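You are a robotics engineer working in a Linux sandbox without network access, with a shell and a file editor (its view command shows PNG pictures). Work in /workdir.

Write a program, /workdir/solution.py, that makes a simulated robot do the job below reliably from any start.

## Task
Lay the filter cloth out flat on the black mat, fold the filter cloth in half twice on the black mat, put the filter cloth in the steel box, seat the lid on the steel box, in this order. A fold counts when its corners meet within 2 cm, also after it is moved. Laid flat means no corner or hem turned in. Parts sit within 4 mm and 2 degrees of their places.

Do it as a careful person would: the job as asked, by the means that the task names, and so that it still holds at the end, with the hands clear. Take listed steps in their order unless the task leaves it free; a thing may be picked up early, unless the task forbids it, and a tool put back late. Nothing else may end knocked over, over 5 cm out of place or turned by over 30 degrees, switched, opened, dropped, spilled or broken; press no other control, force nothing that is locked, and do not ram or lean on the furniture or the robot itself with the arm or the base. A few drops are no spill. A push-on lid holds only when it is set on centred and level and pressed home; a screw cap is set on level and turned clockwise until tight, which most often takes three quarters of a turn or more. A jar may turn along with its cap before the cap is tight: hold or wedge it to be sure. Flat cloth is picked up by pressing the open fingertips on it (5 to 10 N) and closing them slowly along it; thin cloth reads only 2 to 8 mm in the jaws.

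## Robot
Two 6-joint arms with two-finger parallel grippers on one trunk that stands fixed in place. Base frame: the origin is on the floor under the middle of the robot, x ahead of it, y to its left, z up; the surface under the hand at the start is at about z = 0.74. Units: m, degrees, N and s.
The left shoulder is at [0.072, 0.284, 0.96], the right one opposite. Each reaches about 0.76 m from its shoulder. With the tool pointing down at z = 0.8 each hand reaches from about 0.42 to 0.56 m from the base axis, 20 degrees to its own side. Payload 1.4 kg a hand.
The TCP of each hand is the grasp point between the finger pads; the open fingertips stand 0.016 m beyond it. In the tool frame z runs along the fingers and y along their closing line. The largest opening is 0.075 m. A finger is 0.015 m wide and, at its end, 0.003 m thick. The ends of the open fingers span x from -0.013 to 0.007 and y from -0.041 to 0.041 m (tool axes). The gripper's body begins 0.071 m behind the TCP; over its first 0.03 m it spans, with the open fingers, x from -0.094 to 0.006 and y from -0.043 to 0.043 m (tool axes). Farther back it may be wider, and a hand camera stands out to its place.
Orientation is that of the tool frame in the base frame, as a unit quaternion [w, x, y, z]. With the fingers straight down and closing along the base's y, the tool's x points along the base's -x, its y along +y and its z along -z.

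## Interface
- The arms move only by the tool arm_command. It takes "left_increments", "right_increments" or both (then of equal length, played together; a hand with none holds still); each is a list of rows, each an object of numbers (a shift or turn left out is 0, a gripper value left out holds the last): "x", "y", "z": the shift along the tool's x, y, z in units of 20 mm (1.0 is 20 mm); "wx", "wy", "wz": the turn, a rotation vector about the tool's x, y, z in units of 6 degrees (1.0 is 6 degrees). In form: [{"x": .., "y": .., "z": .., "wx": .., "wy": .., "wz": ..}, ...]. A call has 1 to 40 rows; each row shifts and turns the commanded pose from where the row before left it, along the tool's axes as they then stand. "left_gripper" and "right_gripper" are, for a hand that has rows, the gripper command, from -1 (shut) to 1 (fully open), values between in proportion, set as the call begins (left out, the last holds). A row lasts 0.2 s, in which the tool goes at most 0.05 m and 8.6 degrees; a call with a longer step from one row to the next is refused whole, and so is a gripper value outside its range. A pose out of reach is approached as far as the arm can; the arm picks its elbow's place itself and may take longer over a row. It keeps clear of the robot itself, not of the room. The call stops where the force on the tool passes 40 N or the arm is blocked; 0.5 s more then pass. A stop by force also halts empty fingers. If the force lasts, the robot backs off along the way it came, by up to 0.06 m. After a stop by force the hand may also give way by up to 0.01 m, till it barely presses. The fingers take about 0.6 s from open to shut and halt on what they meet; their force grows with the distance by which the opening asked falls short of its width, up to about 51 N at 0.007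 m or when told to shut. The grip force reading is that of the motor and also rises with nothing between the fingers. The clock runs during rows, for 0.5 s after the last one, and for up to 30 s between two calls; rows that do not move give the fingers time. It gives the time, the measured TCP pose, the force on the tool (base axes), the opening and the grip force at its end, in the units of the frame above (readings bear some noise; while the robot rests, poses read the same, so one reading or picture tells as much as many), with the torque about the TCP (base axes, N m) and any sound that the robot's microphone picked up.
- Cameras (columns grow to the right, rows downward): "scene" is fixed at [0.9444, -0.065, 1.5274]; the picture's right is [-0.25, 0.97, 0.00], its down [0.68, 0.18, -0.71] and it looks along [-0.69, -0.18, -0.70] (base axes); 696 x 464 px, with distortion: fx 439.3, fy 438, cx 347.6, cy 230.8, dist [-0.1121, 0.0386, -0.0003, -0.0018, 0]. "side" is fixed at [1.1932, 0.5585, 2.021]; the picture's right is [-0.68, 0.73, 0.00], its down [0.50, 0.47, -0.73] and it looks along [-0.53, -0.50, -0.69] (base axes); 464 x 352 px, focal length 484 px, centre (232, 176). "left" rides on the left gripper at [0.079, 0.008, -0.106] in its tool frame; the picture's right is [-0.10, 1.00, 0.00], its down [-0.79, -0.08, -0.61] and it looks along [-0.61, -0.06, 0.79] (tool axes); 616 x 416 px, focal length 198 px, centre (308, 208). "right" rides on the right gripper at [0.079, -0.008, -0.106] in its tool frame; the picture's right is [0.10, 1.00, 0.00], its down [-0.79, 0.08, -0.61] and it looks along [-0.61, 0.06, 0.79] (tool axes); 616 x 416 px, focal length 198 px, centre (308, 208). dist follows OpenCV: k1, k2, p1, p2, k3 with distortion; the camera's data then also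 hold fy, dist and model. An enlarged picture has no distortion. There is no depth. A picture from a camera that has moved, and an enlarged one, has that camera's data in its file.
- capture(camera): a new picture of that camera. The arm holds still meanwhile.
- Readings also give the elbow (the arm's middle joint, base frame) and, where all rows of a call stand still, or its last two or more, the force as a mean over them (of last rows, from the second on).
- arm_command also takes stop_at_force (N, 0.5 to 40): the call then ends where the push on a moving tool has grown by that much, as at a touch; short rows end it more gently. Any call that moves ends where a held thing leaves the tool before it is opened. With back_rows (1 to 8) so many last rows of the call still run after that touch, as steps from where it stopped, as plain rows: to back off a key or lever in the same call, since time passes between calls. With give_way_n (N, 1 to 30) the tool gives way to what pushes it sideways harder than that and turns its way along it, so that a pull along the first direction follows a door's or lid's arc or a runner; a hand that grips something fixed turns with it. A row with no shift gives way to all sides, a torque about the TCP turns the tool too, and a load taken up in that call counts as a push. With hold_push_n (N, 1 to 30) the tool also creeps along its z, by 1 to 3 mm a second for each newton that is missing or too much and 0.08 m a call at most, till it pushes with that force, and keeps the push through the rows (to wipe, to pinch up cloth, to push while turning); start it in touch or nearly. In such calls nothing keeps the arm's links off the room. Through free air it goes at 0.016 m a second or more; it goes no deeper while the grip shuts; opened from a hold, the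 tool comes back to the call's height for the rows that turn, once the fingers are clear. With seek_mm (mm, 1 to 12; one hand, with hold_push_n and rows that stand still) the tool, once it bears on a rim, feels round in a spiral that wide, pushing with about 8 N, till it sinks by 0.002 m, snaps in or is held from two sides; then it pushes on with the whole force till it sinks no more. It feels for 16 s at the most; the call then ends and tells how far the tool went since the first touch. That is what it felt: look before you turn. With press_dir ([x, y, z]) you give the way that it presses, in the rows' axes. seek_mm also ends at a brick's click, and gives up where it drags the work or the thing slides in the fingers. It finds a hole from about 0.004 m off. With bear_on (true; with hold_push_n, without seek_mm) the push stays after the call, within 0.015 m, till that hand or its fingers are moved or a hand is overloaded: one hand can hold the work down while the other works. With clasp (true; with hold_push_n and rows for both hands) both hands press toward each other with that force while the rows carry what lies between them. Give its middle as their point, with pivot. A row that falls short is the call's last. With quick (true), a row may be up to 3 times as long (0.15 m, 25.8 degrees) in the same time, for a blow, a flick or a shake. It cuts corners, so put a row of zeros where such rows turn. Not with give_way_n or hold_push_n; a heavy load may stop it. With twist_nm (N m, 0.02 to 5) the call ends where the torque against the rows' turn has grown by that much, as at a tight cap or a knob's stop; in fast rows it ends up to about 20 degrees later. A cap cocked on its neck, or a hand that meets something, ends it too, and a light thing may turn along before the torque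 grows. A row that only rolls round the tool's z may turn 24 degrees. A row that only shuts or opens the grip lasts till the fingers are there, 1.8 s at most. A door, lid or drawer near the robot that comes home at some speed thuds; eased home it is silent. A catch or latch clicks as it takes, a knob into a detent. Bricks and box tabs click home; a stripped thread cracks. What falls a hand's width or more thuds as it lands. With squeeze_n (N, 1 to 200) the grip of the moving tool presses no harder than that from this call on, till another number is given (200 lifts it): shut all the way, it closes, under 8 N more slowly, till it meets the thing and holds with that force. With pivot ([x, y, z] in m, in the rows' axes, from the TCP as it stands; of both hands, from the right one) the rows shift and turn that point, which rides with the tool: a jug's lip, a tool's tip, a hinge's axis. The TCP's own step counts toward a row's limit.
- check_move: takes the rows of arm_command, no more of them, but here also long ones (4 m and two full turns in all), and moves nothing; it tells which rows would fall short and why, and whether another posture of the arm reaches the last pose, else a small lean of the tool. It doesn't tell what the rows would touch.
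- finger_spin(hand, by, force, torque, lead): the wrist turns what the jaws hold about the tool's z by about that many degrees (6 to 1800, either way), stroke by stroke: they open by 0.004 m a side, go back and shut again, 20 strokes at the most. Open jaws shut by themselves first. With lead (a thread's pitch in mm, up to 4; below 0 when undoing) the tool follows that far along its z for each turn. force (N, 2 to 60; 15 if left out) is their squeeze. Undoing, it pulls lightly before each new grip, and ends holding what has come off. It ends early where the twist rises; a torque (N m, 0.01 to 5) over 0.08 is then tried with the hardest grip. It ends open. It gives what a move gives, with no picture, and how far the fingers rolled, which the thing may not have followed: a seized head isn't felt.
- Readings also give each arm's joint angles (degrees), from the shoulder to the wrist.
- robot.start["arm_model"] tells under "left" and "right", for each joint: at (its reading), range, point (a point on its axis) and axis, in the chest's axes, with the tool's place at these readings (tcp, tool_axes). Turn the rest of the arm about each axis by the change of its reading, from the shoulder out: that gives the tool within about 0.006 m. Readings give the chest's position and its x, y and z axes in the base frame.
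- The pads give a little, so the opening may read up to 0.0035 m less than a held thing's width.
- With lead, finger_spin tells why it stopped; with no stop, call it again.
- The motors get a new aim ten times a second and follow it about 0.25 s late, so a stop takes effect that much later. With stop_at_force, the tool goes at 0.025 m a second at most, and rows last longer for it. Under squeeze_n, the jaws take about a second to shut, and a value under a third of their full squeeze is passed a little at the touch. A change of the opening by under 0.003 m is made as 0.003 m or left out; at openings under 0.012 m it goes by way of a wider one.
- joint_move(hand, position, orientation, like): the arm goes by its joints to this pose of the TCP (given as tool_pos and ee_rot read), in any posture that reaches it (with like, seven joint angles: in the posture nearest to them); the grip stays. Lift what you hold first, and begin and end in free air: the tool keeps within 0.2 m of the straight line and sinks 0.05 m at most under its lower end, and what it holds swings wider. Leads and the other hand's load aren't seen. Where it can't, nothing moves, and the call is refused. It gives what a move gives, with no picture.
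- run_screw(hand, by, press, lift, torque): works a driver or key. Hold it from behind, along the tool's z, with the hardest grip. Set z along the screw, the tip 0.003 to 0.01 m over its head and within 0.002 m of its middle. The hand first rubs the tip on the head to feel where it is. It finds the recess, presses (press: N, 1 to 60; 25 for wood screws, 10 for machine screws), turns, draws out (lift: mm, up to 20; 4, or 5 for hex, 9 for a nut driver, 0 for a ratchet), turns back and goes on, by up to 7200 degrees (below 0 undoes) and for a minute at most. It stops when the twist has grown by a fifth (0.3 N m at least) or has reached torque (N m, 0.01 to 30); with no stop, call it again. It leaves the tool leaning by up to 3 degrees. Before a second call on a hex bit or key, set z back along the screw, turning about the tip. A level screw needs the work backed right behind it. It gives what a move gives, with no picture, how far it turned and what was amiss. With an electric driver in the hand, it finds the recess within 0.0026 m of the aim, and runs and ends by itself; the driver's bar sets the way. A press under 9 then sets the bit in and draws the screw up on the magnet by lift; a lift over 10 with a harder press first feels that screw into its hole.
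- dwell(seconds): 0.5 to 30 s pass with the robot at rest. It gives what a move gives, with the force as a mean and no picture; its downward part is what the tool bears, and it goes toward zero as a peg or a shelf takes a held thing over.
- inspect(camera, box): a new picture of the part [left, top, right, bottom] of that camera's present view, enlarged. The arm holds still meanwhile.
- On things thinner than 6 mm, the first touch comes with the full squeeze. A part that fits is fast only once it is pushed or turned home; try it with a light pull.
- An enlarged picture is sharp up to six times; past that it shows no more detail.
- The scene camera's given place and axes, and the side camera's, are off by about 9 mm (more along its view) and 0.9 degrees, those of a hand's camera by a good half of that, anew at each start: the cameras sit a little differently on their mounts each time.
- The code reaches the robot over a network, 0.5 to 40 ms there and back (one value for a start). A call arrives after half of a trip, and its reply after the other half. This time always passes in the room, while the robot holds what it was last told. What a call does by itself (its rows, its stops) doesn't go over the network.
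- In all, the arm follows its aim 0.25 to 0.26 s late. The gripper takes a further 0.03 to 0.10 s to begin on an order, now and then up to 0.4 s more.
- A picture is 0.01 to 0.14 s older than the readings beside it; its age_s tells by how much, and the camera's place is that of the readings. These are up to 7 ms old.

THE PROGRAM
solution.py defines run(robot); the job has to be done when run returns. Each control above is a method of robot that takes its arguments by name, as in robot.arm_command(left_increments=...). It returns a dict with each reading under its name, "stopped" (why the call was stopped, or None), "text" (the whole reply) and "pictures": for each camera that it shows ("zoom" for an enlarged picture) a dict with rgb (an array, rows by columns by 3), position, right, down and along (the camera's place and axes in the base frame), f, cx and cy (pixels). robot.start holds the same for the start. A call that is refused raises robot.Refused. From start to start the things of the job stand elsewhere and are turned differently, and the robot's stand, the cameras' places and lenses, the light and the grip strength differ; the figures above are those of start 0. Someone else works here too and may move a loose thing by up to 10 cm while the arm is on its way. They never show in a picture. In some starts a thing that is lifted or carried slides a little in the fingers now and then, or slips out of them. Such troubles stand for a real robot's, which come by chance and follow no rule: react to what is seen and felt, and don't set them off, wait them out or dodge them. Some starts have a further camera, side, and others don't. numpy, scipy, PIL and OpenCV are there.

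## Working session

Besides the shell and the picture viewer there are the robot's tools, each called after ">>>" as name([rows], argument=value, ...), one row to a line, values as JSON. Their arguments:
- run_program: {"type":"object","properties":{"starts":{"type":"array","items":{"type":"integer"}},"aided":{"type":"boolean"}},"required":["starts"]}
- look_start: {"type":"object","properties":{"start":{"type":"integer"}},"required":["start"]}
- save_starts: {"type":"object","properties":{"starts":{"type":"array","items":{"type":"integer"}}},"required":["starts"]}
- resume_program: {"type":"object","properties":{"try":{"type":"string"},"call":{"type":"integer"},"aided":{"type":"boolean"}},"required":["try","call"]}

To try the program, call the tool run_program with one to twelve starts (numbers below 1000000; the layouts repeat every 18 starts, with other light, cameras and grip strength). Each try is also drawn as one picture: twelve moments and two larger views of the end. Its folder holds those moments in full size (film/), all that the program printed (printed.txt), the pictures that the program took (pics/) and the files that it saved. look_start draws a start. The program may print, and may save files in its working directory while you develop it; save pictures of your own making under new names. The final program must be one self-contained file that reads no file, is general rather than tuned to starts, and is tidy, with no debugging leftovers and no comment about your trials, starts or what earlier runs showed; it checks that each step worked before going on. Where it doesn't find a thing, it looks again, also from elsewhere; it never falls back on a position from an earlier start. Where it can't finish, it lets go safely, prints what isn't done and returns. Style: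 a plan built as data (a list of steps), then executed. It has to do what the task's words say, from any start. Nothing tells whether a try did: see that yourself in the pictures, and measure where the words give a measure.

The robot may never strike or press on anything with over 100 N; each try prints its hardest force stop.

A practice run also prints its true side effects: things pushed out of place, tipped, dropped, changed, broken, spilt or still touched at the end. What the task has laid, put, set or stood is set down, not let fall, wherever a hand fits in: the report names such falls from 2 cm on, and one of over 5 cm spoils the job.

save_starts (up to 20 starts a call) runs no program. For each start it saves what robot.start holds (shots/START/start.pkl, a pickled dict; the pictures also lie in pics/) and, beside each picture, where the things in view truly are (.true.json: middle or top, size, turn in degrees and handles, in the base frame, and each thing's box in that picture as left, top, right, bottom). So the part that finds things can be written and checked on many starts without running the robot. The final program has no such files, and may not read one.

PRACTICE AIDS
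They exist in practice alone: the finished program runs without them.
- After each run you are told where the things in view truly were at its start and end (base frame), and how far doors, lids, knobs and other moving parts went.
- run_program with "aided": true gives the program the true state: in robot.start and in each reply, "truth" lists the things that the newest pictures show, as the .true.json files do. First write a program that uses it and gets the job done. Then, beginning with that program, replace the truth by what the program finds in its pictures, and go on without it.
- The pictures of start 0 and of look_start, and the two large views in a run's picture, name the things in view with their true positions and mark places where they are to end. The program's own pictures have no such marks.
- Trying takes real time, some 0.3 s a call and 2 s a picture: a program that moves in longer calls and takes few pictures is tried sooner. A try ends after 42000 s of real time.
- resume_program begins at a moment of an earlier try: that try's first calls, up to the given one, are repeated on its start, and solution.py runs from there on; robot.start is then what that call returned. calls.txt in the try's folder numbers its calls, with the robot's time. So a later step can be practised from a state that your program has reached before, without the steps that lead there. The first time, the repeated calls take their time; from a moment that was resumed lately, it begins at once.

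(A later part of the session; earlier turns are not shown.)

View /workdir/dev/m_scene0.png

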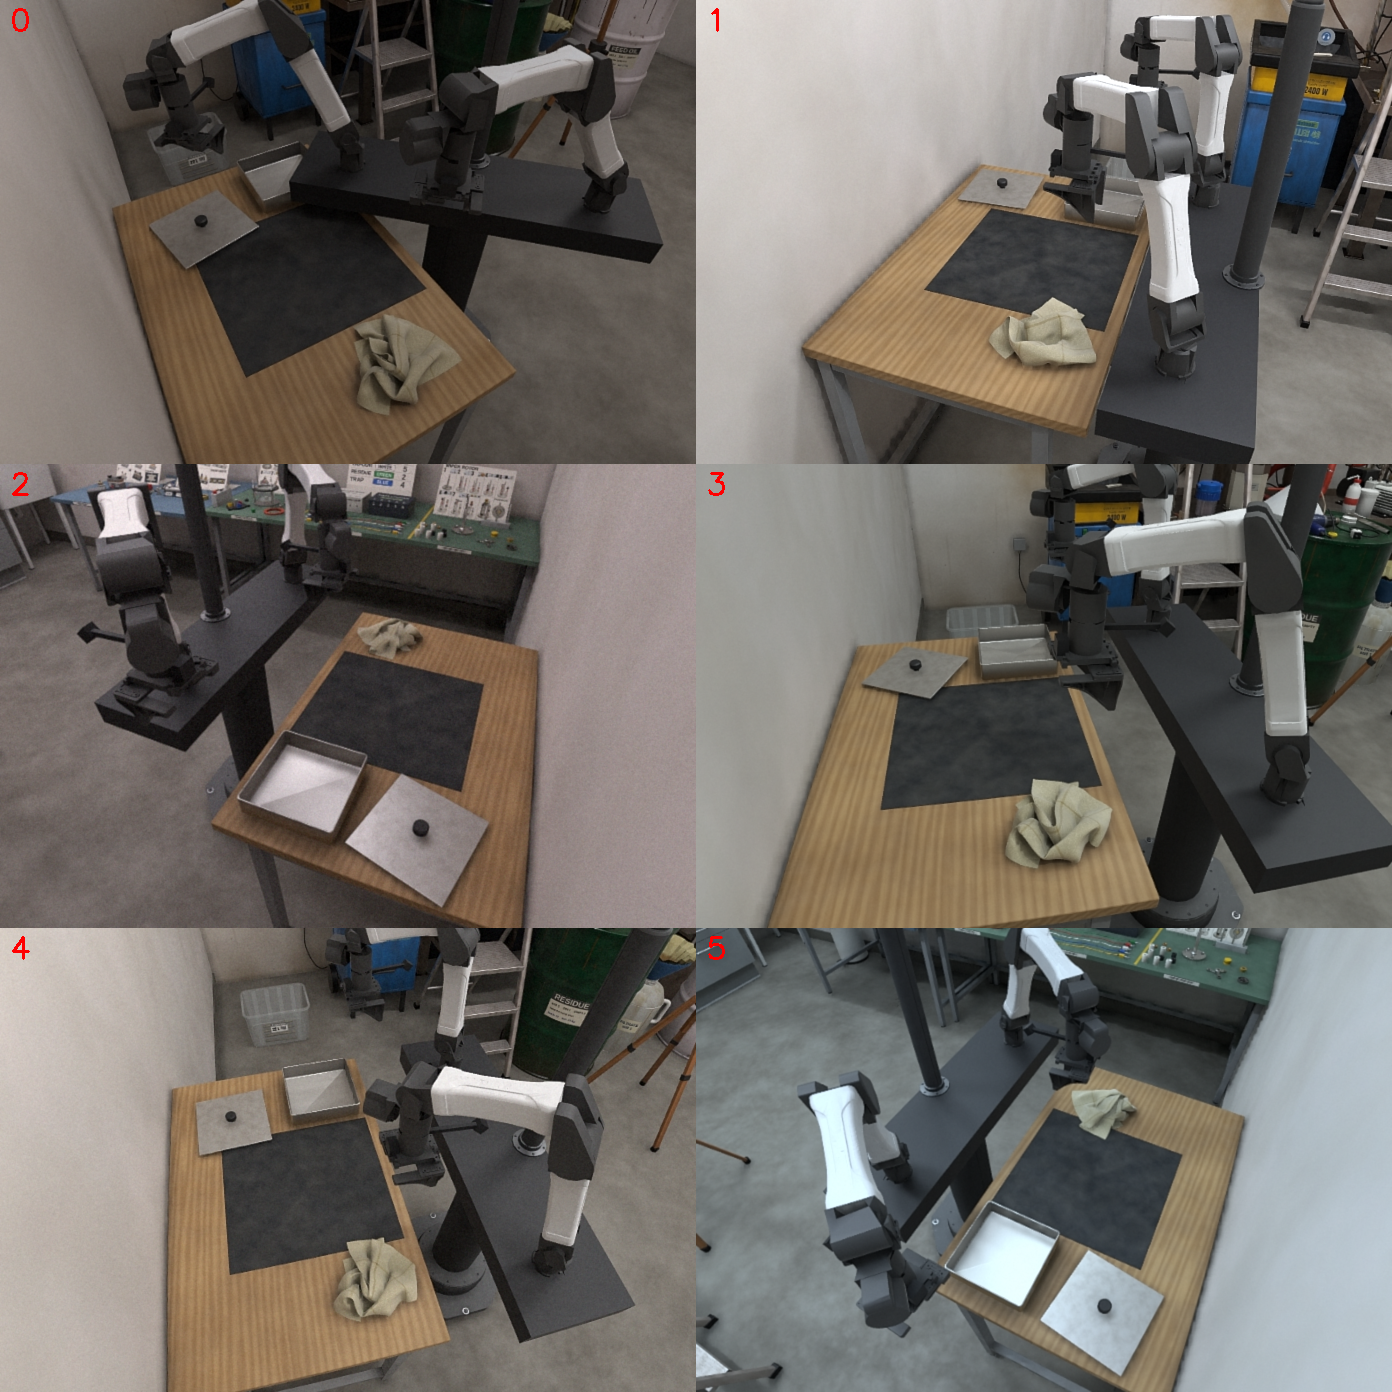

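View /workdir/dev/m_scene1.png

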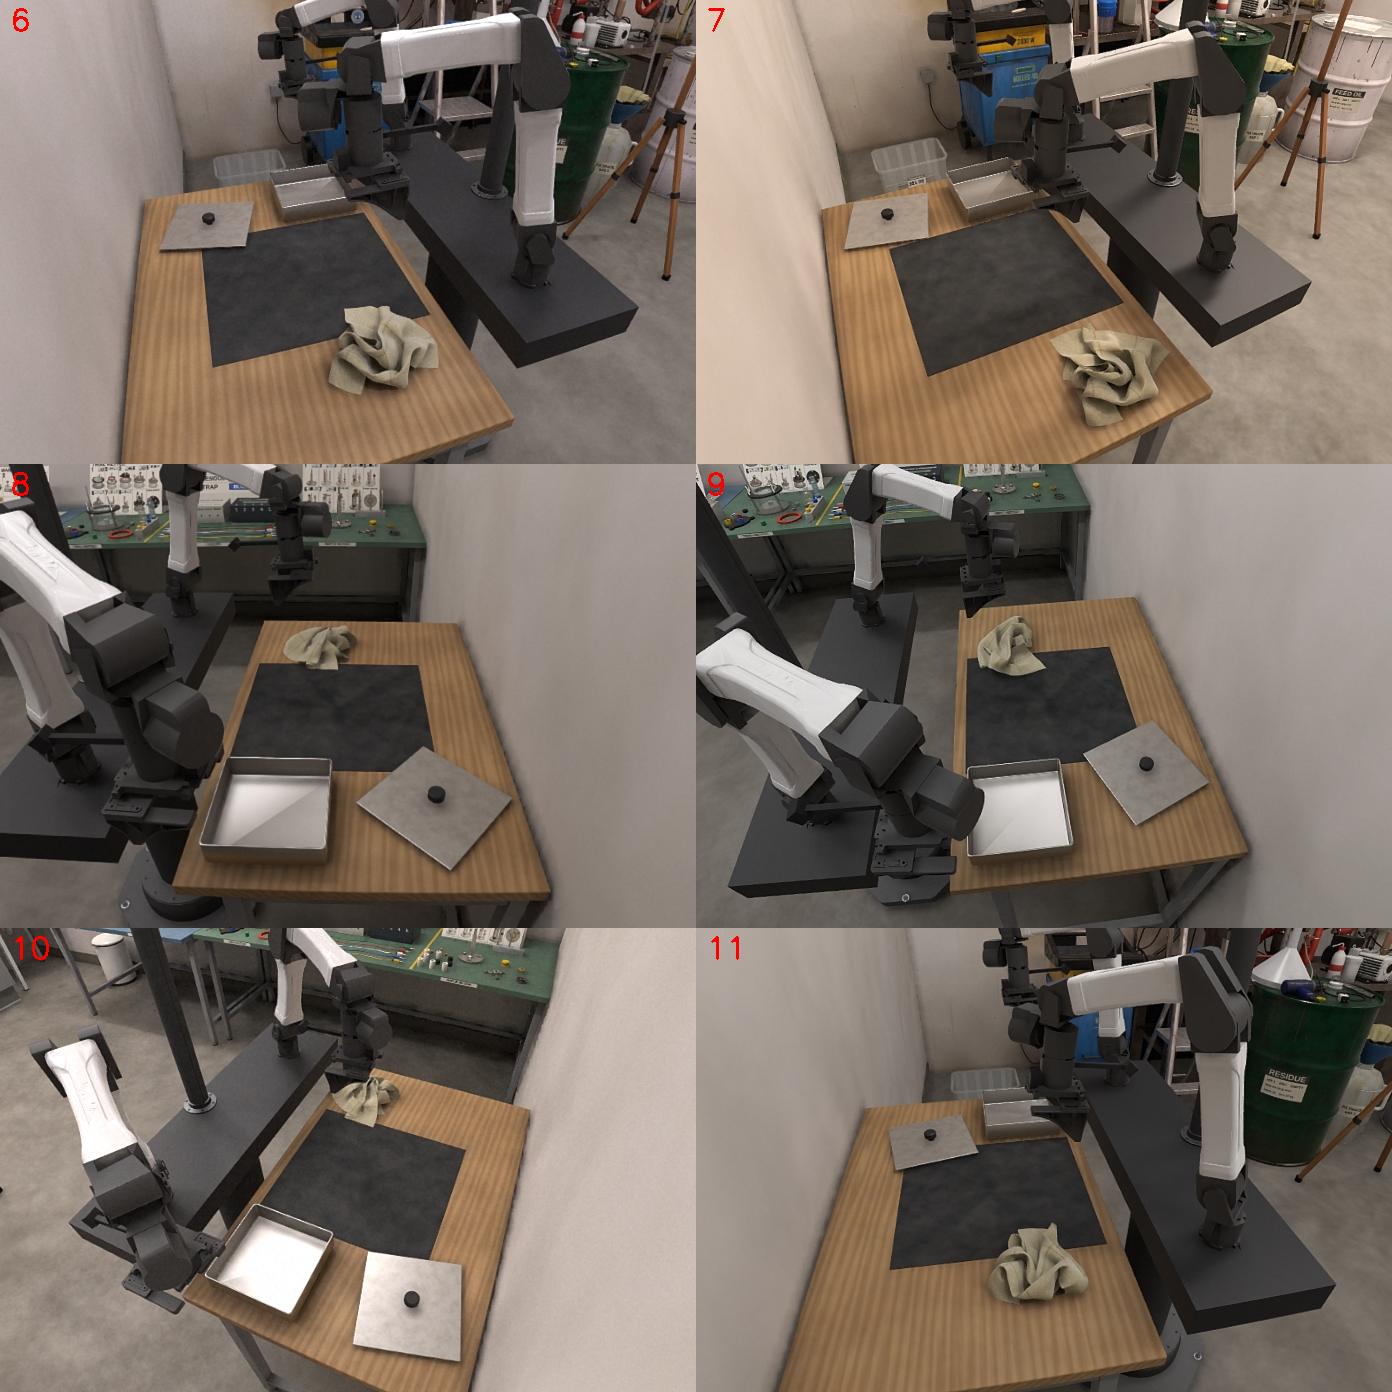

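View /workdir/dev/m_scene2.png

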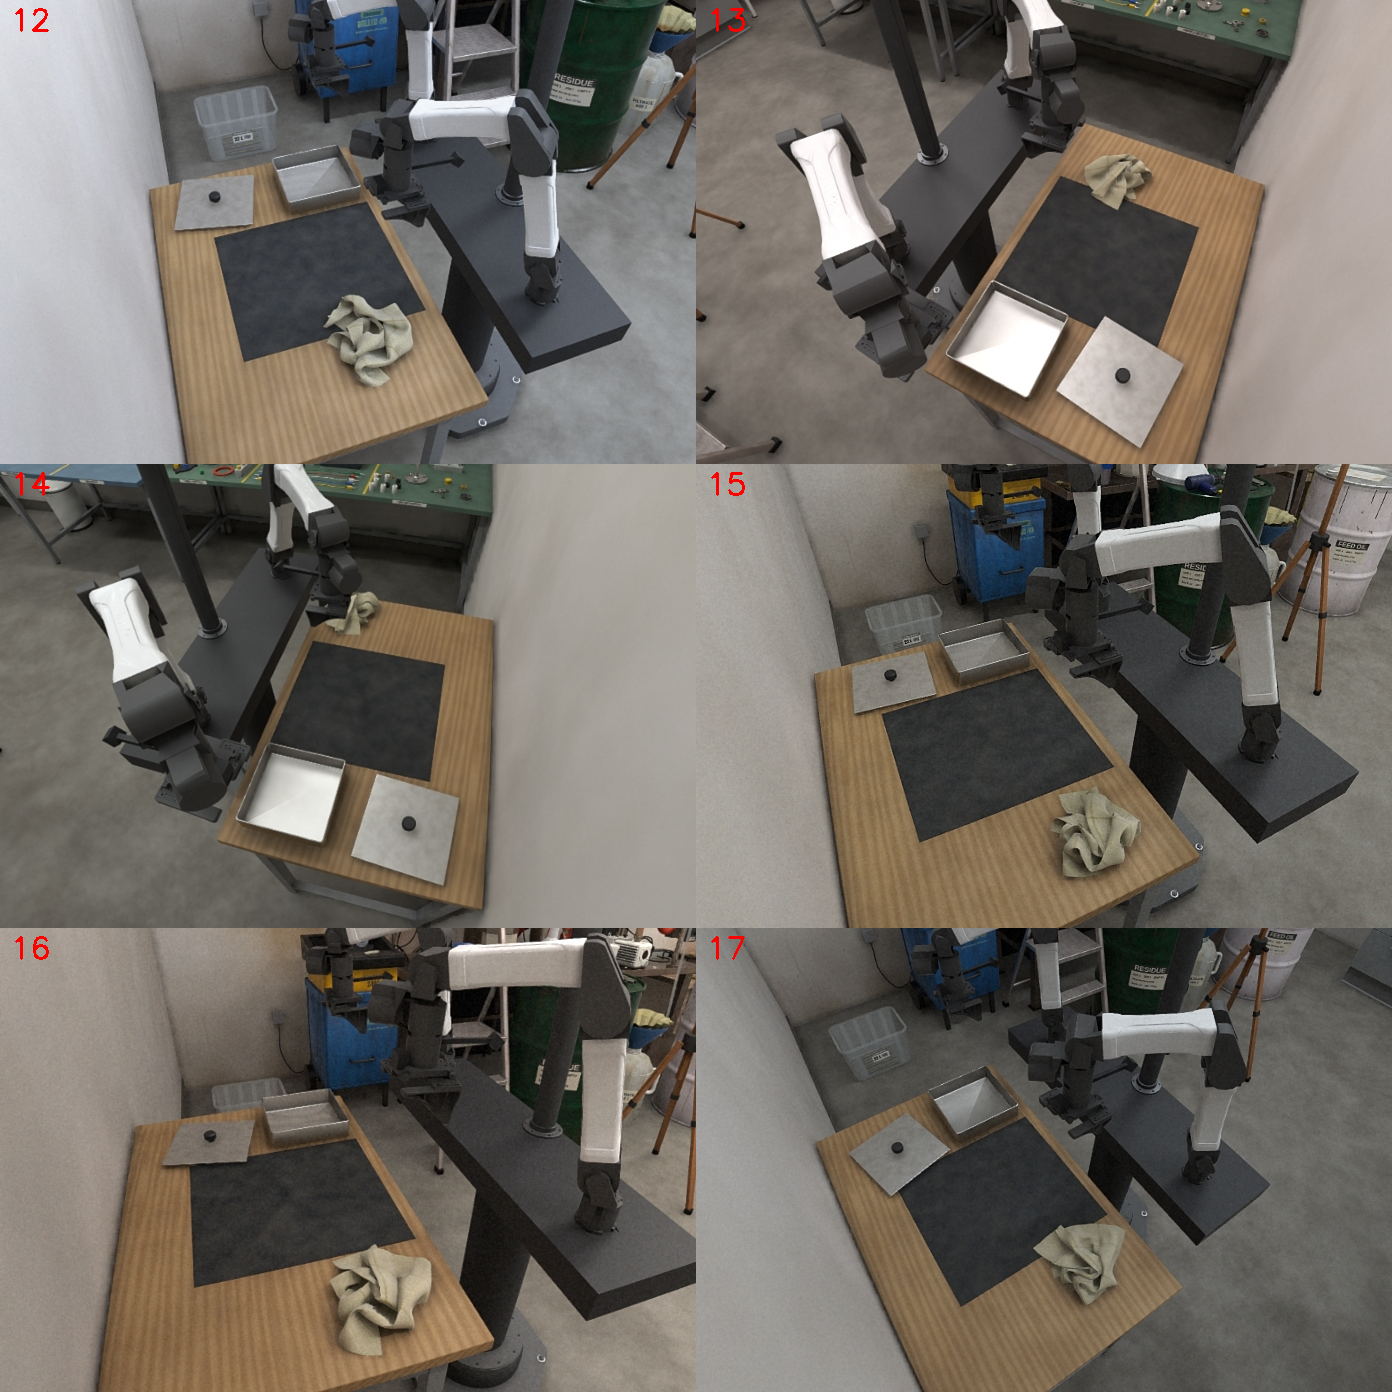

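```bash
cd /workdir; cat > dev/kin.py <<'E'
import pickle,numpy as np
from scipy.spatial.transform import Rotation as Rot
s=pickle.load(open('/workdir/shots/0/start.pkl','rb'))
class Arm:
    def __init__(s,m,chest):
        k=[0,1,3,4,5,6]
        s.at=np.array(m['at'])[k]; s.rng=np.array(m['range'])[k]
        s.pt=np.array(m['point'])[k]+chest; s.ax=np.array(m['axis'])[k]; s.ax/=np.linalg.norm(s.ax,axis=1)[:,None]
        s.tcp=np.array(m['tcp'])+chest; s.R=np.array(m['tool_axes']).T
    def fk(s,q):
        R=np.eye(3);t=np.zeros(3);P=[];A=[]
        for i in range(6):
            P.append(R@s.pt[i]+t);A.append(R@s.ax[i])
            Ri=Rot.from_rotvec(s.ax[i]*np.radians(q[i]-s.at[i])).as_matrix()
            t=t+R@(s.pt[i]-Ri@s.pt[i]);R=R@Ri
        return R@s.tcp+t,R@s.R,np.array(P),np.array(A)
if __name__=='__main__':
    np.set_printoptions(precision=4,suppress=True)
    for h in ['left','right']:
        a=Arm(s['arm_model'][h],np.array([0,0,0.96]))
        for q in ([0,0,90,90,90,0],[0,0,0,0,90,0],[0,90,0,0,90,0]):
            p,R,P,A=a.fk(q);print(h,q,p);print(R);print(P);print(A)
E
python3 dev/kin.py; python3 - <<'E'
import pickle
for i in range(18):
    s=pickle.load(open(f'/workdir/shots/{i}/start.pkl','rb'))
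    p=s['pictures']
    print(i,s['chest position'],p['scene']['f'],p['scene'].get('dist'),p['side']['position'],p['side']['f'],p['left']['f'],p['left']['rgb'].shape, s['arm_model']['left']['point'][0], s['left_joint angles'])
E
```

```text
left [0, 0, 90, 90, 90, 0] [0.281  0.3001 1.0437]
[[-1.     -0.     -0.0002]
 [ 0.      1.      0.0001]
 [ 0.0002  0.     -1.    ]]
[[0.06   0.3    0.9191]
 [0.0799 0.3    0.96  ]
 [0.08   0.3    1.224 ]
 [0.325  0.3    1.284 ]
 [0.3645 0.3    1.21  ]
 [0.3251 0.3    1.1747]]
[[ 0.      0.     -1.    ]
 [ 0.0001  1.      0.    ]
 [ 0.0001  1.     -0.    ]
 [ 0.0001  1.     -0.    ]
 [ 1.     -0.     -0.0001]
 [ 0.0002 -0.0001  1.    ]]
left [0, 0, 0, 0, 90, 0] [0.064  0.3001 1.7093]
[[ 1.      0.0001  0.0002]
 [-0.0001  1.      0.0001]
 [-0.0002 -0.      1.    ]]
[[ 0.06    0.3     0.9191]
 [ 0.0799  0.3     0.96  ]
 [ 0.08    0.3     1.224 ]
 [ 0.02    0.3     1.469 ]
 [-0.0195  0.3     1.5431]
 [ 0.0199  0.3     1.5784]]
[[ 0.      0.     -1.    ]
 [ 0.0001  1.      0.    ]
 [ 0.0001  1.     -0.    ]
 [ 0.0001  1.     -0.    ]
 [-1.      0.0001  0.0001]
 [-0.0002 -0.0001 -1.    ]]
left [0, 90, 0, 0, 90, 0] [0.8292 0.3    0.9759]
[[-0.0002  0.0001  1.    ]
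 [-0.      1.      0.    ]
 [-1.     -0.0001 -0.0002]]
[[0.06   0.3    0.9191]
 [0.0799 0.3    0.96  ]
 [0.3439 0.3    0.96  ]
 [0.589  0.3    1.02  ]
 [0.663  0.3    1.0595]
 [0.6983 0.3    1.02  ]]
[[ 0.      0.     -1.    ]
 [ 0.0001  1.      0.    ]
 [ 0.0001  1.      0.    ]
 [ 0.0001  1.      0.    ]
 [ 0.0001  0.      1.    ]
 [-1.     -0.      0.0002]]
right [0, 0, 90, 90, 90, 0] [ 0.281  -0.3     1.0437]
[[-1.     -0.0001 -0.0001]
 [-0.0001  1.     -0.    ]
 [ 0.0001  0.     -1.    ]]
[[ 0.06   -0.3     0.9191]
 [ 0.08   -0.2999  0.96  ]
 [ 0.08   -0.3     1.224 ]
 [ 0.325  -0.3     1.284 ]
 [ 0.3645 -0.3     1.21  ]
 [ 0.325  -0.3     1.1746]]
[[ 0.      0.      1.    ]
 [-0.      1.      0.    ]
 [-0.      1.      0.    ]
 [-0.      1.     -0.    ]
 [-1.     -0.      0.0001]
 [-0.0001 -0.     -1.    ]]
right [0, 0, 0, 0, 90, 0] [ 0.064  -0.3     1.7092]
[[ 1.      0.      0.0001]
 [-0.0001  1.     -0.    ]
 [-0.0001 -0.      1.    ]]
[[ 0.06   -0.3     0.9191]
 [ 0.08   -0.2999  0.96  ]
 [ 0.08   -0.3     1.224 ]
 [ 0.02   -0.3     1.469 ]
 [-0.0195 -0.3     1.543 ]
 [ 0.0199 -0.3     1.5783]]
[[ 0.      0.      1.    ]
 [-0.      1.      0.    ]
 [-0.      1.      0.    ]
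 [-0.      1.     -0.    ]
 [ 1.      0.     -0.0001]
 [ 0.0001 -0.      1.    ]]
right [0, 90, 0, 0, 90, 0] [ 0.8293 -0.3     0.9761]
[[-0.0001 -0.      1.    ]
 [-0.0001  1.      0.    ]
 [-1.     -0.     -0.0001]]
[[ 0.06   -0.3     0.9191]
 [ 0.08   -0.2999  0.96  ]
 [ 0.344  -0.3     0.9601]
 [ 0.589  -0.3     1.0201]
 [ 0.663  -0.3     1.0596]
 [ 0.6983 -0.3     1.0201]]
[[ 0.      0.      1.    ]
 [-0.      1.      0.    ]
 [-0.      1.      0.    ]
 [-0.      1.      0.    ]
 [-0.0001 -0.     -1.    ]
 [ 1.      0.     -0.0001]]
0 [0.0001, 0.0001, 0.9599] 439.3 [-0.1121  0.0386 -0.0003 -0.0018  0.    ] [1.1932 0.5585 2.021 ] 483.6 197.7 (416, 616, 3) [0.06, 0.3, -0.0409] [54.7, 37.4, 0.0, 58.0, 83.4, 89.0, 53.7]
1 [-0.0, 0.0003, 0.9602] 561.4 [-0.1121  0.0386 -0.0003 -0.0018  0.    ] [ 0.6359 -0.674   1.6058] 317.4 197.7 (416, 616, 3) [0.06, 0.3, -0.0409] [45.8, 19.9, 0.0, 78.2, 81.0, 91.0, 44.9]
2 [-0.0, 0.0001, 0.9599] 408.8 [-0.1121  0.0386 -0.0003 -0.0018  0.    ] [0.6042 0.6708 1.4969] 365.0 197.7 (416, 616, 3) [0.06, 0.3, -0.0409] [44.6, 17.1, 0.0, 88.6, 73.1, 89.0, 43.8]
3 [0.0, 0.0002, 0.96] 467.8 [-0.1121  0.0386 -0.0003 -0.0018  0.    ] [ 0.5017 -1.1799  1.5985] 483.6 197.7 (416, 616, 3) [0.06, 0.3, -0.0409] [32.6, 18.4, 0.0, 87.3, 73.4, 90.1, 32.0]
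4 [0.0001, -0.0001, 0.96] 406.4 [-0.1121  0.0386 -0.0003 -0.0018  0.    ] [ 0.6849 -0.6001  1.6788] 339.5 197.7 (416, 616, 3) [0.06, 0.3, -0.0409] [43.8, 15.7, 0.0, 90.6, 72.8, 90.7, 42.9]
5 [-0.0002, 0.0, 0.9598] 396.7 [-0.1121  0.0386 -0.0003 -0.0018  0.    ] [0.7185 0.4648 1.6754] 357.9 197.7 (416, 616, 3) [0.06, 0.3, -0.0409] [33.0, 19.1, 0.0, 86.5, 73.4, 90.1, 32.6]
6 [0.0001, -0.0001, 0.9598] 440.5 [-0.1121  0.0386 -0.0003 -0.0018  0.    ] [ 0.5339 -0.631   1.6071] 358.5 197.7 (416, 616, 3) [0.06, 0.3, -0.0409] [26.1, 6.5, 0.0, 93.9, 78.5, 91.3, 25.6]
7 [-0.0, 0.0001, 0.9602] 439.4 [-0.1121  0.0386 -0.0003 -0.0018  0.    ] [ 0.4837 -0.7928  1.4442] 369.6 197.7 (416, 616, 3) [0.06, 0.3, -0.0409] [30.1, 13.7, 0.0, 93.4, 72.2, 88.9, 29.6]
8 [0.0003, 0.0001, 0.96] 465.5 [-0.1121  0.0386 -0.0003 -0.0018  0.    ] [0.1202 0.7055 1.4103] 451.6 197.7 (416, 616, 3) [0.06, 0.3, -0.0409] [16.8, 14.4, 0.0, 92.8, 72.3, 90.4, 16.3]
9 [0.0, -0.0, 0.9601] 417.8 [-0.1121  0.0386 -0.0003 -0.0018  0.    ] [ 0.3879 -1.26    2.0768] 483.6 197.7 (416, 616, 3) [0.06, 0.3, -0.0409] [18.4, 16.3, 0.0, 90.2, 72.5, 89.7, 17.8]
10 [-0.0001, -0.0001, 0.9601] 422.7 [-0.1121  0.0386 -0.0003 -0.0018  0.    ] [-0.2069  0.6234  1.8499] 483.6 197.7 (416, 616, 3) [0.06, 0.3, -0.0409] [31.1, 15.5, 0.0, 91.2, 72.6, 90.5, 30.5]
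11 [-0.0, -0.0, 0.9602] 438.0 [-0.1121  0.0386 -0.0003 -0.0018  0.    ] [ 0.6219 -0.6814  1.5305] 373.4 197.7 (416, 616, 3) [0.06, 0.3, -0.0409] [43.3, 15.1, 0.0, 91.7, 72.5, 90.8, 42.4]
12 [0.0002, 0.0, 0.9601] 561.4 [-0.1121  0.0386 -0.0003 -0.0018  0.    ] [ 0.5685 -0.717   1.5609] 317.0 197.7 (416, 616, 3) [0.06, 0.3, -0.0409] [43.5, 14.7, 0.0, 91.8, 72.3, 89.1, 42.7]
13 [-0.0001, -0.0, 0.9601] 400.8 [-0.1121  0.0386 -0.0003 -0.0018  0.    ] [0.5307 0.6949 1.4826] 349.5 197.7 (416, 616, 3) [0.06, 0.3, -0.0409] [43.7, 15.6, 0.0, 85.6, 77.7, 88.8, 42.6]
14 [0.0, -0.0001, 0.9599] 373.0 [-0.1121  0.0386 -0.0003 -0.0018  0.    ] [ 0.6598 -1.1594  2.171 ] 483.6 197.7 (416, 616, 3) [0.06, 0.3, -0.0409] [47.2, 22.3, 0.0, 81.7, 74.9, 90.6, 46.3]
15 [-0.0002, 0.0001, 0.9602] 449.5 [-0.1121  0.0386 -0.0003 -0.0018  0.    ] [ 0.5212 -0.9587  1.8406] 451.3 197.7 (416, 616, 3) [0.06, 0.3, -0.0409] [45.1, 18.1, 0.0, 87.6, 73.3, 91.1, 44.2]
16 [0.0001, -0.0001, 0.9602] 471.5 [-0.1121  0.0386 -0.0003 -0.0018  0.    ] [ 0.671  -0.8248  1.4476] 354.0 197.7 (416, 616, 3) [0.06, 0.3, -0.0409] [42.3, 13.6, 0.0, 84.2, 81.1, 90.8, 41.9]
17 [-0.0, 0.0001, 0.9601] 398.0 [-0.1121  0.0386 -0.0003 -0.0018  0.    ] [ 0.6603 -0.5389  1.658 ] 354.5 197.7 (416, 616, 3) [0.06, 0.3, -0.0409] [40.8, 9.6, 0.0, 90.3, 79.0, 89.8, 40.0]
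```

```bash
cd /workdir
cat > solution.py <<'E'
import numpy as np, time, cv2, pickle
from scipy.spatial.transform import Rotation as Rot
np.set_printoptions(precision=4,suppress=True,linewidth=200)
def qR(q): return Rot.from_quat([q[1],q[2],q[3],q[0]]).as_matrix()
DOWN=np.diag([-1.,1,-1])
def rows_to(p,R,p2,R2,n):
    rows=[]
    w=Rot.from_matrix(R.T@R2).as_rotvec()/n
    for i in range(n):
        d=R.T@(p2-p)/n/0.02
        ww=np.degrees(w)/6
        rows.append(dict(x=d[0],y=d[1],z=d[2],wx=ww[0],wy=ww[1],wz=ww[2]))
        R=R@Rot.from_rotvec(w).as_matrix()
    return [{k:float(v) for k,v in r.items()} for r in rows]
def run(robot):
    s=robot.start
    print([a for a in dir(robot) if not a.startswith('_')])
    def T(name,f,**k):
        t=time.time(); r=f(**k); print('---',name,round(time.time()-t,2),list(r.get('pictures',{})), [k for k in r if k not in s]); print(r['text']); return r
    cl=[t for t in s['truth']['things'] if t['name']=='filter cloth'][0] if isinstance(s['truth'],dict) else [t for t in s['truth'] if t['name']=='filter cloth'][0]
    print(s['truth'])
    r=T('inspect',robot.inspect,camera='scene',box=[295,300,435,420])
    print({k:(v if k!='rgb' else v.shape) for k,v in r['pictures']['zoom'].items()})
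    p=np.array(s['left_tool_pos']);R=qR(s['left_ee_rot'])
    c=np.array(cl['centre'])
    p2=np.array([c[0]+0.02,c[1],0.93])
    r=T('chk',robot.check_move,left_increments=rows_to(p,R,p2,DOWN,8))
    r=T('move',robot.arm_command,left_increments=rows_to(p,R,p2,DOWN,8)); print('target',p2)
    r=T('still',robot.arm_command,left_increments=[{}]*3)
    r=T('still',robot.arm_command,left_increments=[{}]*3)
    r=T('cap',robot.capture,camera='left')
    r=T('inspect',robot.inspect,camera='left',box=[200,60,420,260])
    print({k:(v if k!='rgb' else v.shape) for k,v in r['pictures']['zoom'].items()})
    p3=np.array([0.47,0.0,0.80])
    r=T('move',robot.arm_command,left_increments=rows_to(p2,DOWN,p3,DOWN,10)); print('target',p3)
    r=T('touch',robot.arm_command,left_increments=[{'z':0.25}]*14,stop_at_force=5)
    r=T('still',robot.arm_command,left_increments=[{}]*3)
    r=T('cap',robot.capture,camera='left')
    r=T('push',robot.arm_command,left_increments=[{}]*8,hold_push_n=7)
    r=T('push',robot.arm_command,left_increments=[{}]*8,hold_push_n=7,left_gripper=-1)
    r=T('cap',robot.capture,camera='left')
    r=T('up',robot.arm_command,left_increments=[{'z':-0.5}]*5)
    r=T('cap',robot.capture,camera='left')
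E
```

```text
(no output)
```

>>> run_program(starts=[3], aided=true)

```text
start 3: the program ran to its end; ended at 16 s after 16 calls; force stops 0; side effects: none; picture: runs/002_start3/film.png
truly, at the start (base frame, m): filter cloth middle [0.426, 0.22, 0.758], its own corners [[0.47, 0.3, 0.743], [0.491, 0.154, 0.742], [0.448, 0.093, 0.743], [0.374, 0.223, 0.744]], 27% lying open; black mat top [0.53, -0.07, 0.742], turned -90.0 degrees; cloth box top [0.43, -0.387, 0.744], turned -90.0 degrees; steel lid middle [0.705, -0.352, 0.758], turned -28.0 degrees; steel box middle [0.43, -0.387, 0.765], turned -90.0 degrees
truly, at the end (base frame, m): filter cloth middle [0.426, 0.22, 0.758], its own corners [[0.47, 0.3, 0.743], [0.491, 0.154, 0.742], [0.448, 0.093, 0.743], [0.374, 0.223, 0.744]], 27% lying open; black mat top [0.53, -0.07, 0.742], turned -90.0 degrees; cloth box top [0.43, -0.387, 0.744], turned -90.0 degrees; steel lid middle [0.705, -0.352, 0.758], turned -28.0 degrees; steel box middle [0.43, -0.387, 0.765], turned -90.0 degrees
 0.0749
left_finger_force: 0.1
left_joint angles: [31.1, 77.2, 0.0, 30.7, 76.5, 90.1, 30.2]
left_elbow: [0.298, 0.1569, 1.019]
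right_tool_pos: [0.232, -0.4969, 0.9573]
right_ee_rot: [-0.01, 0.007, 1.0, 0.001]
right_wrist_force: [0.2, 0.1, -0.3]
right_mean force: [0.26, 0.14, 0.16]
right_torque: [0.01, -0.04, -0.04]
right_grip_width: 0.0749
right_finger_force: 0.2
right_joint angles: [-42.1, 5.5, 0.0, 104.2, 71.2, 90.6, -41.2]
right_elbow: [0.0941, -0.33, 1.2229]
left joints allow a turn about the tool's z of: [150.0, -90.0]
chest position: [0.0, 0.0002, 0.96]
chest axes: [[1.0, 0.0, 0.0], [0.0, 1.0, 0.0], [0.0, 0.0, 1.0]]
--- push 6.5 [] ['left_mean force', 'right_mean force', "left joints allow a turn about the tool's z of"]
time_s: 14.4
left_tool_pos: [0.453, 0.0373, 0.7596]
left_ee_rot: [-0.03, 0.007, 0.999, 0.019]
left_wrist_force: [4.4, -3.2, 3.8]
left_mean force: [3.73, -2.1, 1.28]
left_torque: [0.04, 0.06, 0.0]
left_grip_width: 0.0
left_finger_force: 42.3
left_joint angles: [31.1, 76.5, 0.0, 33.0, 74.6, 90.1, 30.3]
left_elbow: [0.2971, 0.157, 1.022]
right_tool_pos: [0.232, -0.4969, 0.9573]
right_ee_rot: [-0.01, 0.007, 1.0, 0.001]
right_wrist_force: [0.5, -0.5, -1.1]
right_mean force: [-0.1, -0.11, -0.06]
right_torque: [0.0, 0.02, -0.03]
right_grip_width: 0.0749
right_finger_force: 0.1
right_joint angles: [-42.1, 5.5, 0.0, 104.2, 71.2, 90.6, -41.2]
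right_elbow: [0.0941, -0.33, 1.2229]
left joints allow a turn about the tool's z of: [150.0, -90.0]
chest position: [-0.0001, 0.0002, 0.96]
chest axes: [[1.0, 0.0, 0.0001], [0.0, 1.0, 0.0], [-0.0001, 0.0, 1.0]]
--- cap 1.48 ['left'] ['taken']
taken
--- up 4.02 [] ["left joints allow a turn about the tool's z of"]
time_s: 16.0
left_tool_pos: [0.4684, 0.0289, 0.8102]
left_ee_rot: [0.002, 0.007, 1.0, -0.001]
left_wrist_force: [-6.8, 4.6, 1.5]
left_torque: [-0.08, -0.09, -0.02]
left_grip_width: 0.0
left_finger_force: 42.6
left_joint angles: [31.0, 75.0, 0.0, 23.6, 81.0, 90.1, 30.2]
left_elbow: [0.2961, 0.1579, 1.0281]
right_tool_pos: [0.232, -0.4969, 0.9573]
right_ee_rot: [-0.01, 0.007, 1.0, 0.001]
right_wrist_force: [0.5, 0.2, -0.3]
right_torque: [0.02, 0.02, 0.01]
right_grip_width: 0.0749
right_finger_force: 0.0
right_joint angles: [-42.1, 5.5, 0.0, 104.2, 71.2, 90.6, -41.2]
right_elbow: [0.0941, -0.33, 1.2229]
left joints allow a turn about the tool's z of: [10.0, -90.0]
chest position: [0.0, 0.0002, 0.96]
chest axes: [[1.0, 0.0, 0.0], [0.0, 1.0, 0.0], [0.0, 0.0, 1.0]]
--- cap 0.93 ['left'] ['taken']
taken
```

```bash
cd /workdir; ls -R runs/002_start3 | head -60; cat runs/002_start3/calls.txt | cut -c1-200; grep -v '^right\|^chest\|elbow' runs/002_start3/printed.txt | cut -c1-900
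```

```text
runs/002_start3:
calls.txt
film
film.png
pics
printed.txt
solution.py

runs/002_start3/film:
00_0s.png
01_0s.png
02_7s.png
03_7s.png
04_7s.png
05_7s.png
06_14s.png
07_14s.png
08_14s.png
09_14s.png
10_16s.png
11_16s.png

runs/002_start3/pics:
000_left.json
000_left.png
000_right.json
000_right.png
000_scene.json
000_scene.png
000_side.json
000_side.png
001_zoom.json
001_zoom.png
006_left.json
006_left.png
007_zoom.json
007_zoom.png
012_left.json
012_left.png
016_left.json
016_left.png
018_left.json
018_left.png
1 0.1 s inspect
2 0.1 s check_move
3 2.2 s arm_command
4 3.4 s arm_command
5 4.5 s arm_command
6 4.5 s capture
7 4.5 s inspect
8 6.9 s arm_command
9 8.4 s arm_command
10 9.6 s arm_command
11 9.6 s capture
12 11.9 s arm_command
13 14.4 s arm_command
14 14.4 s capture
15 16.0 s arm_command
16 16.0 s capture
['Refused', 'start']
[{'name': 'filter cloth', 'centre': [0.426, 0.22, 0.758], 'corners': [[0.448, 0.093, 0.743], [0.52, 0.262, 0.744], [0.401, 0.299, 0.743], [0.313, 0.197, 0.744]], 'top_z': 0.803, 'own_corners': [[0.47, 0.3, 0.743], [0.491, 0.154, 0.742], [0.448, 0.093, 0.743], [0.374, 0.223, 0.744]], 'lies_open': 0.27}, {'name': 'black mat', 'top': [0.53, -0.07, 0.742], 'size': [0.4, 0.43], 'yaw': -90.0}, {'name': 'cloth box', 'top': [0.43, -0.387, 0.744], 'size': [0.2, 0.2], 'yaw': -90.0}, {'name': 'steel lid', 'centre': [0.705, -0.352, 0.758], 'size': [0.21, 0.21, 0.034], 'yaw': -28.0, 'tilt': 1, 'foot_top_z': [0.74, 0.777]}, {'name': 'steel box', 'centre': [0.43, -0.387, 0.765], 'size': [0.206, 0.206, 0.05], 'yaw': -90.0, 'tilt': 0, 'foot_top_z': [0.74, 0.79]}]
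--- inspect 1.34 ['zoom'] ['3.69 times; it has an f, cx and cy of its own']
3.69 times; it has an f, cx and cy of its own
{'position': array([0.526 , 0.7567, 1.4171]), 'right': array([-0.991 ,  0.1338,  0.    ]), 'down': array([ 0.077 ,  0.5707, -0.8175]), 'along': array([-0.1094, -0.8102, -0.5759]), 'f': 1726.3, 'cx': 281.3, 'cy': -256.9, 'age_s': 0.102, 'rgb': (460, 696, 3)}
--- chk 0.24 [] ['every row is in reach']
every row is in reach
--- move 5.61 [] ["left joints allow a turn about the tool's z of"]
time_s: 2.2
left_tool_pos: [0.4482, 0.2171, 0.9332]
left_ee_rot: [0.014, -0.007, 1.0, 0.001]
left_wrist_force: [-8.4, 1.6, -2.2]
left_torque: [-0.02, -0.07, 0.05]
left_grip_width: 0.0749
left_finger_force: 0.1
left_joint angles: [10.9, 37.6, 0.0, 64.9, 75.9, 90.4, 11.7]
left joints allow a turn about the tool's z of: [130.0, -110.0]
target [0.446 0.22  0.93 ]
--- still 2.64 [] ['left_mean force', 'right_mean force', "left joints allow a turn about the tool's z of"]
time_s: 3.4
left_tool_pos: [0.447, 0.2179, 0.9352]
left_ee_rot: [0.011, -0.004, 1.0, 0.002]
left_wrist_force: [-8.6, 0.9, -2.7]
left_mean force: [-8.77, 1.01, -2.53]
left_torque: [-0.01, -0.08, 0.06]
left_grip_width: 0.0749
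left_finger_force: 0.2
left_joint angles: [10.9, 37.6, 0.0, 64.5, 76.6, 90.4, 11.3]
left joints allow a turn about the tool's z of: [130.0, -110.0]
--- still 2.78 [] ['left_mean force', 'right_mean force', "left joints allow a turn about the tool's z of"]
time_s: 4.5
left_tool_pos: [0.4471, 0.218, 0.9352]
left_ee_rot: [0.012, -0.004, 1.0, 0.002]
left_wrist_force: [-8.6, 1.4, -2.2]
left_mean force: [-8.84, 1.22, -2.51]
left_torque: [0.0, -0.06, 0.06]
left_grip_width: 0.0749
left_finger_force: 0.0
left_joint angles: [10.9, 37.6, 0.0, 64.5, 76.6, 90.4, 11.3]
left joints allow a turn about the tool's z of: [130.0, -110.0]
--- cap 0.87 ['left'] ['taken']
taken
--- inspect 0.71 ['zoom'] ['2.08 times; it has an f, cx and cy of its own']
2.08 times; it has an f, cx and cy of its own
{'position': array([0.3646, 0.2246, 1.0392]), 'right': array([0.0916, 0.9958, 0.0064]), 'down': array([ 0.773 , -0.0751,  0.63  ]), 'along': array([ 0.6277, -0.0527, -0.7766]), 'f': 411.1, 'cx': 303.8, 'cy': 307.8, 'age_s': 0.018, 'rgb': (416, 616, 3)}
--- move 5.4 [] ['left hand out of reach, approached as far as the arm can', "left joints allow a turn about the tool's z of"]
time_s: 6.9
left_tool_pos: [0.4747, 0.0246, 0.8192]
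left_ee_rot: [0.017, 0.009, 1.0, -0.009]
left_wrist_force: [-5.0, 2.3, 0.3]
left_torque: [-0.03, -0.07, -0.07]
left_grip_width: 0.0749
left_finger_force: 0.1
left_joint angles: [31.1, 75.9, 0.0, 19.5, 82.3, 90.1, 30.0]
left hand out of reach, approached as far as the arm can: row 9 (row 9: joint 4 at its end (1 is at the shoulder); short by 0.006 m and 0.0 degrees)
left joints allow a turn about the tool's z of: [0.0, 0.0]
target [0.47 0.   0.8 ]
--- touch 4.52 [] ["left joints allow a turn about the tool's z of", 'stopped in row 5 (left hand)']
time_s: 8.4
left_tool_pos: [0.461, 0.0327, 0.7933]
left_ee_rot: [-0.015, 0.008, 1.0, 0.011]
left_wrist_force: [-4.8, 3.4, -1.7]
left_torque: [-0.04, -0.03, 0.0]
left_grip_width: 0.0749
left_finger_force: 0.1
left_joint angles: [31.1, 76.3, 0.0, 25.2, 80.6, 90.1, 30.2]
left joints allow a turn about the tool's z of: [10.0, -90.0]
stopped in row 5 (left hand): the force on the tool changed by as much as was asked; the commanded pose now lies on the row's line, as far along as the tool got
--- still 2.59 [] ['left_mean force', 'right_mean force', "left joints allow a turn about the tool's z of"]
time_s: 9.6
left_tool_pos: [0.461, 0.0327, 0.7934]
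left_ee_rot: [-0.015, 0.008, 1.0, 0.011]
left_wrist_force: [-4.9, 2.8, -1.2]
left_mean force: [-5.2, 3.45, -0.71]
left_torque: [-0.02, -0.07, -0.01]
left_grip_width: 0.0749
left_finger_force: 0.1
left_joint angles: [31.1, 76.3, 0.0, 25.2, 80.7, 90.1, 30.2]
left joints allow a turn about the tool's z of: [10.0, -90.0]
--- cap 1.0 ['left'] ['taken']
taken
--- push 5.79 [] ['left_mean force', 'right_mean force', "left joints allow a turn about the tool's z of"]
time_s: 11.9
left_tool_pos: [0.4535, 0.0373, 0.7636]
left_ee_rot: [-0.032, 0.008, 0.999, 0.02]
left_wrist_force: [8.9, -5.4, 0.1]
left_mean force: [5.45, -3.17, -0.37]
left_torque: [0.0, 0.05, -0.01]
left_grip_width: 0.0749
left_finger_force: 0.1
left_joint angles: [31.1, 77.2, 0.0, 30.7, 76.5, 90.1, 30.2]
left joints allow a turn about the tool's z of: [150.0, -90.0]
--- push 6.5 [] ['left_mean force', 'right_mean force', "left joints allow a turn about the tool's z of"]
time_s: 14.4
left_tool_pos: [0.453, 0.0373, 0.7596]
left_ee_rot: [-0.03, 0.007, 0.999, 0.019]
left_wrist_force: [4.4, -3.2, 3.8]
left_mean force: [3.73, -2.1, 1.28]
left_torque: [0.04, 0.06, 0.0]
left_grip_width: 0.0
left_finger_force: 42.3
left_joint angles: [31.1, 76.5, 0.0, 33.0, 74.6, 90.1, 30.3]
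left joints allow a turn about the tool's z of: [150.0, -90.0]
--- cap 1.48 ['left'] ['taken']
taken
--- up 4.02 [] ["left joints allow a turn about the tool's z of"]
time_s: 16.0
left_tool_pos: [0.4684, 0.0289, 0.8102]
left_ee_rot: [0.002, 0.007, 1.0, -0.001]
left_wrist_force: [-6.8, 4.6, 1.5]
left_torque: [-0.08, -0.09, -0.02]
left_grip_width: 0.0
left_finger_force: 42.6
left_joint angles: [31.0, 75.0, 0.0, 23.6, 81.0, 90.1, 30.2]
left joints allow a turn about the tool's z of: [10.0, -90.0]
--- cap 0.93 ['left'] ['taken']
taken
```

```bash
cd /workdir; cat > dev/tile.py <<'E'
import sys,cv2,numpy as np
# usage: tile.py out cols width files...
out,cols,w=sys.argv[1],int(sys.argv[2]),int(sys.argv[3]); fs=sys.argv[4:]
ims=[]
for f in fs:
    im=cv2.imread(f); h=int(round(w*im.shape[0]/im.shape[1])); im=cv2.resize(im,(w,h),interpolation=cv2.INTER_AREA if w<im.shape[1] else cv2.INTER_CUBIC)
    cv2.putText(im,f.split('/')[-1][:-4],(4,14),0,0.45,(0,255,255),1); ims.append(im)
H=max(i.shape[0] for i in ims)
ims=[np.pad(i,((0,H-i.shape[0]),(0,0),(0,0))) for i in ims]
while len(ims)%cols: ims.append(np.zeros_like(ims[0]))
cv2.imwrite(out,np.vstack([np.hstack(ims[k:k+cols]) for k in range(0,len(ims),cols)]))
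E
P=runs/002_start3/pics; python3 dev/tile.py dev/t.png 2 696 $P/001_zoom.png $P/006_left.png $P/007_zoom.png $P/016_left.png
```

```text
(no output)
```

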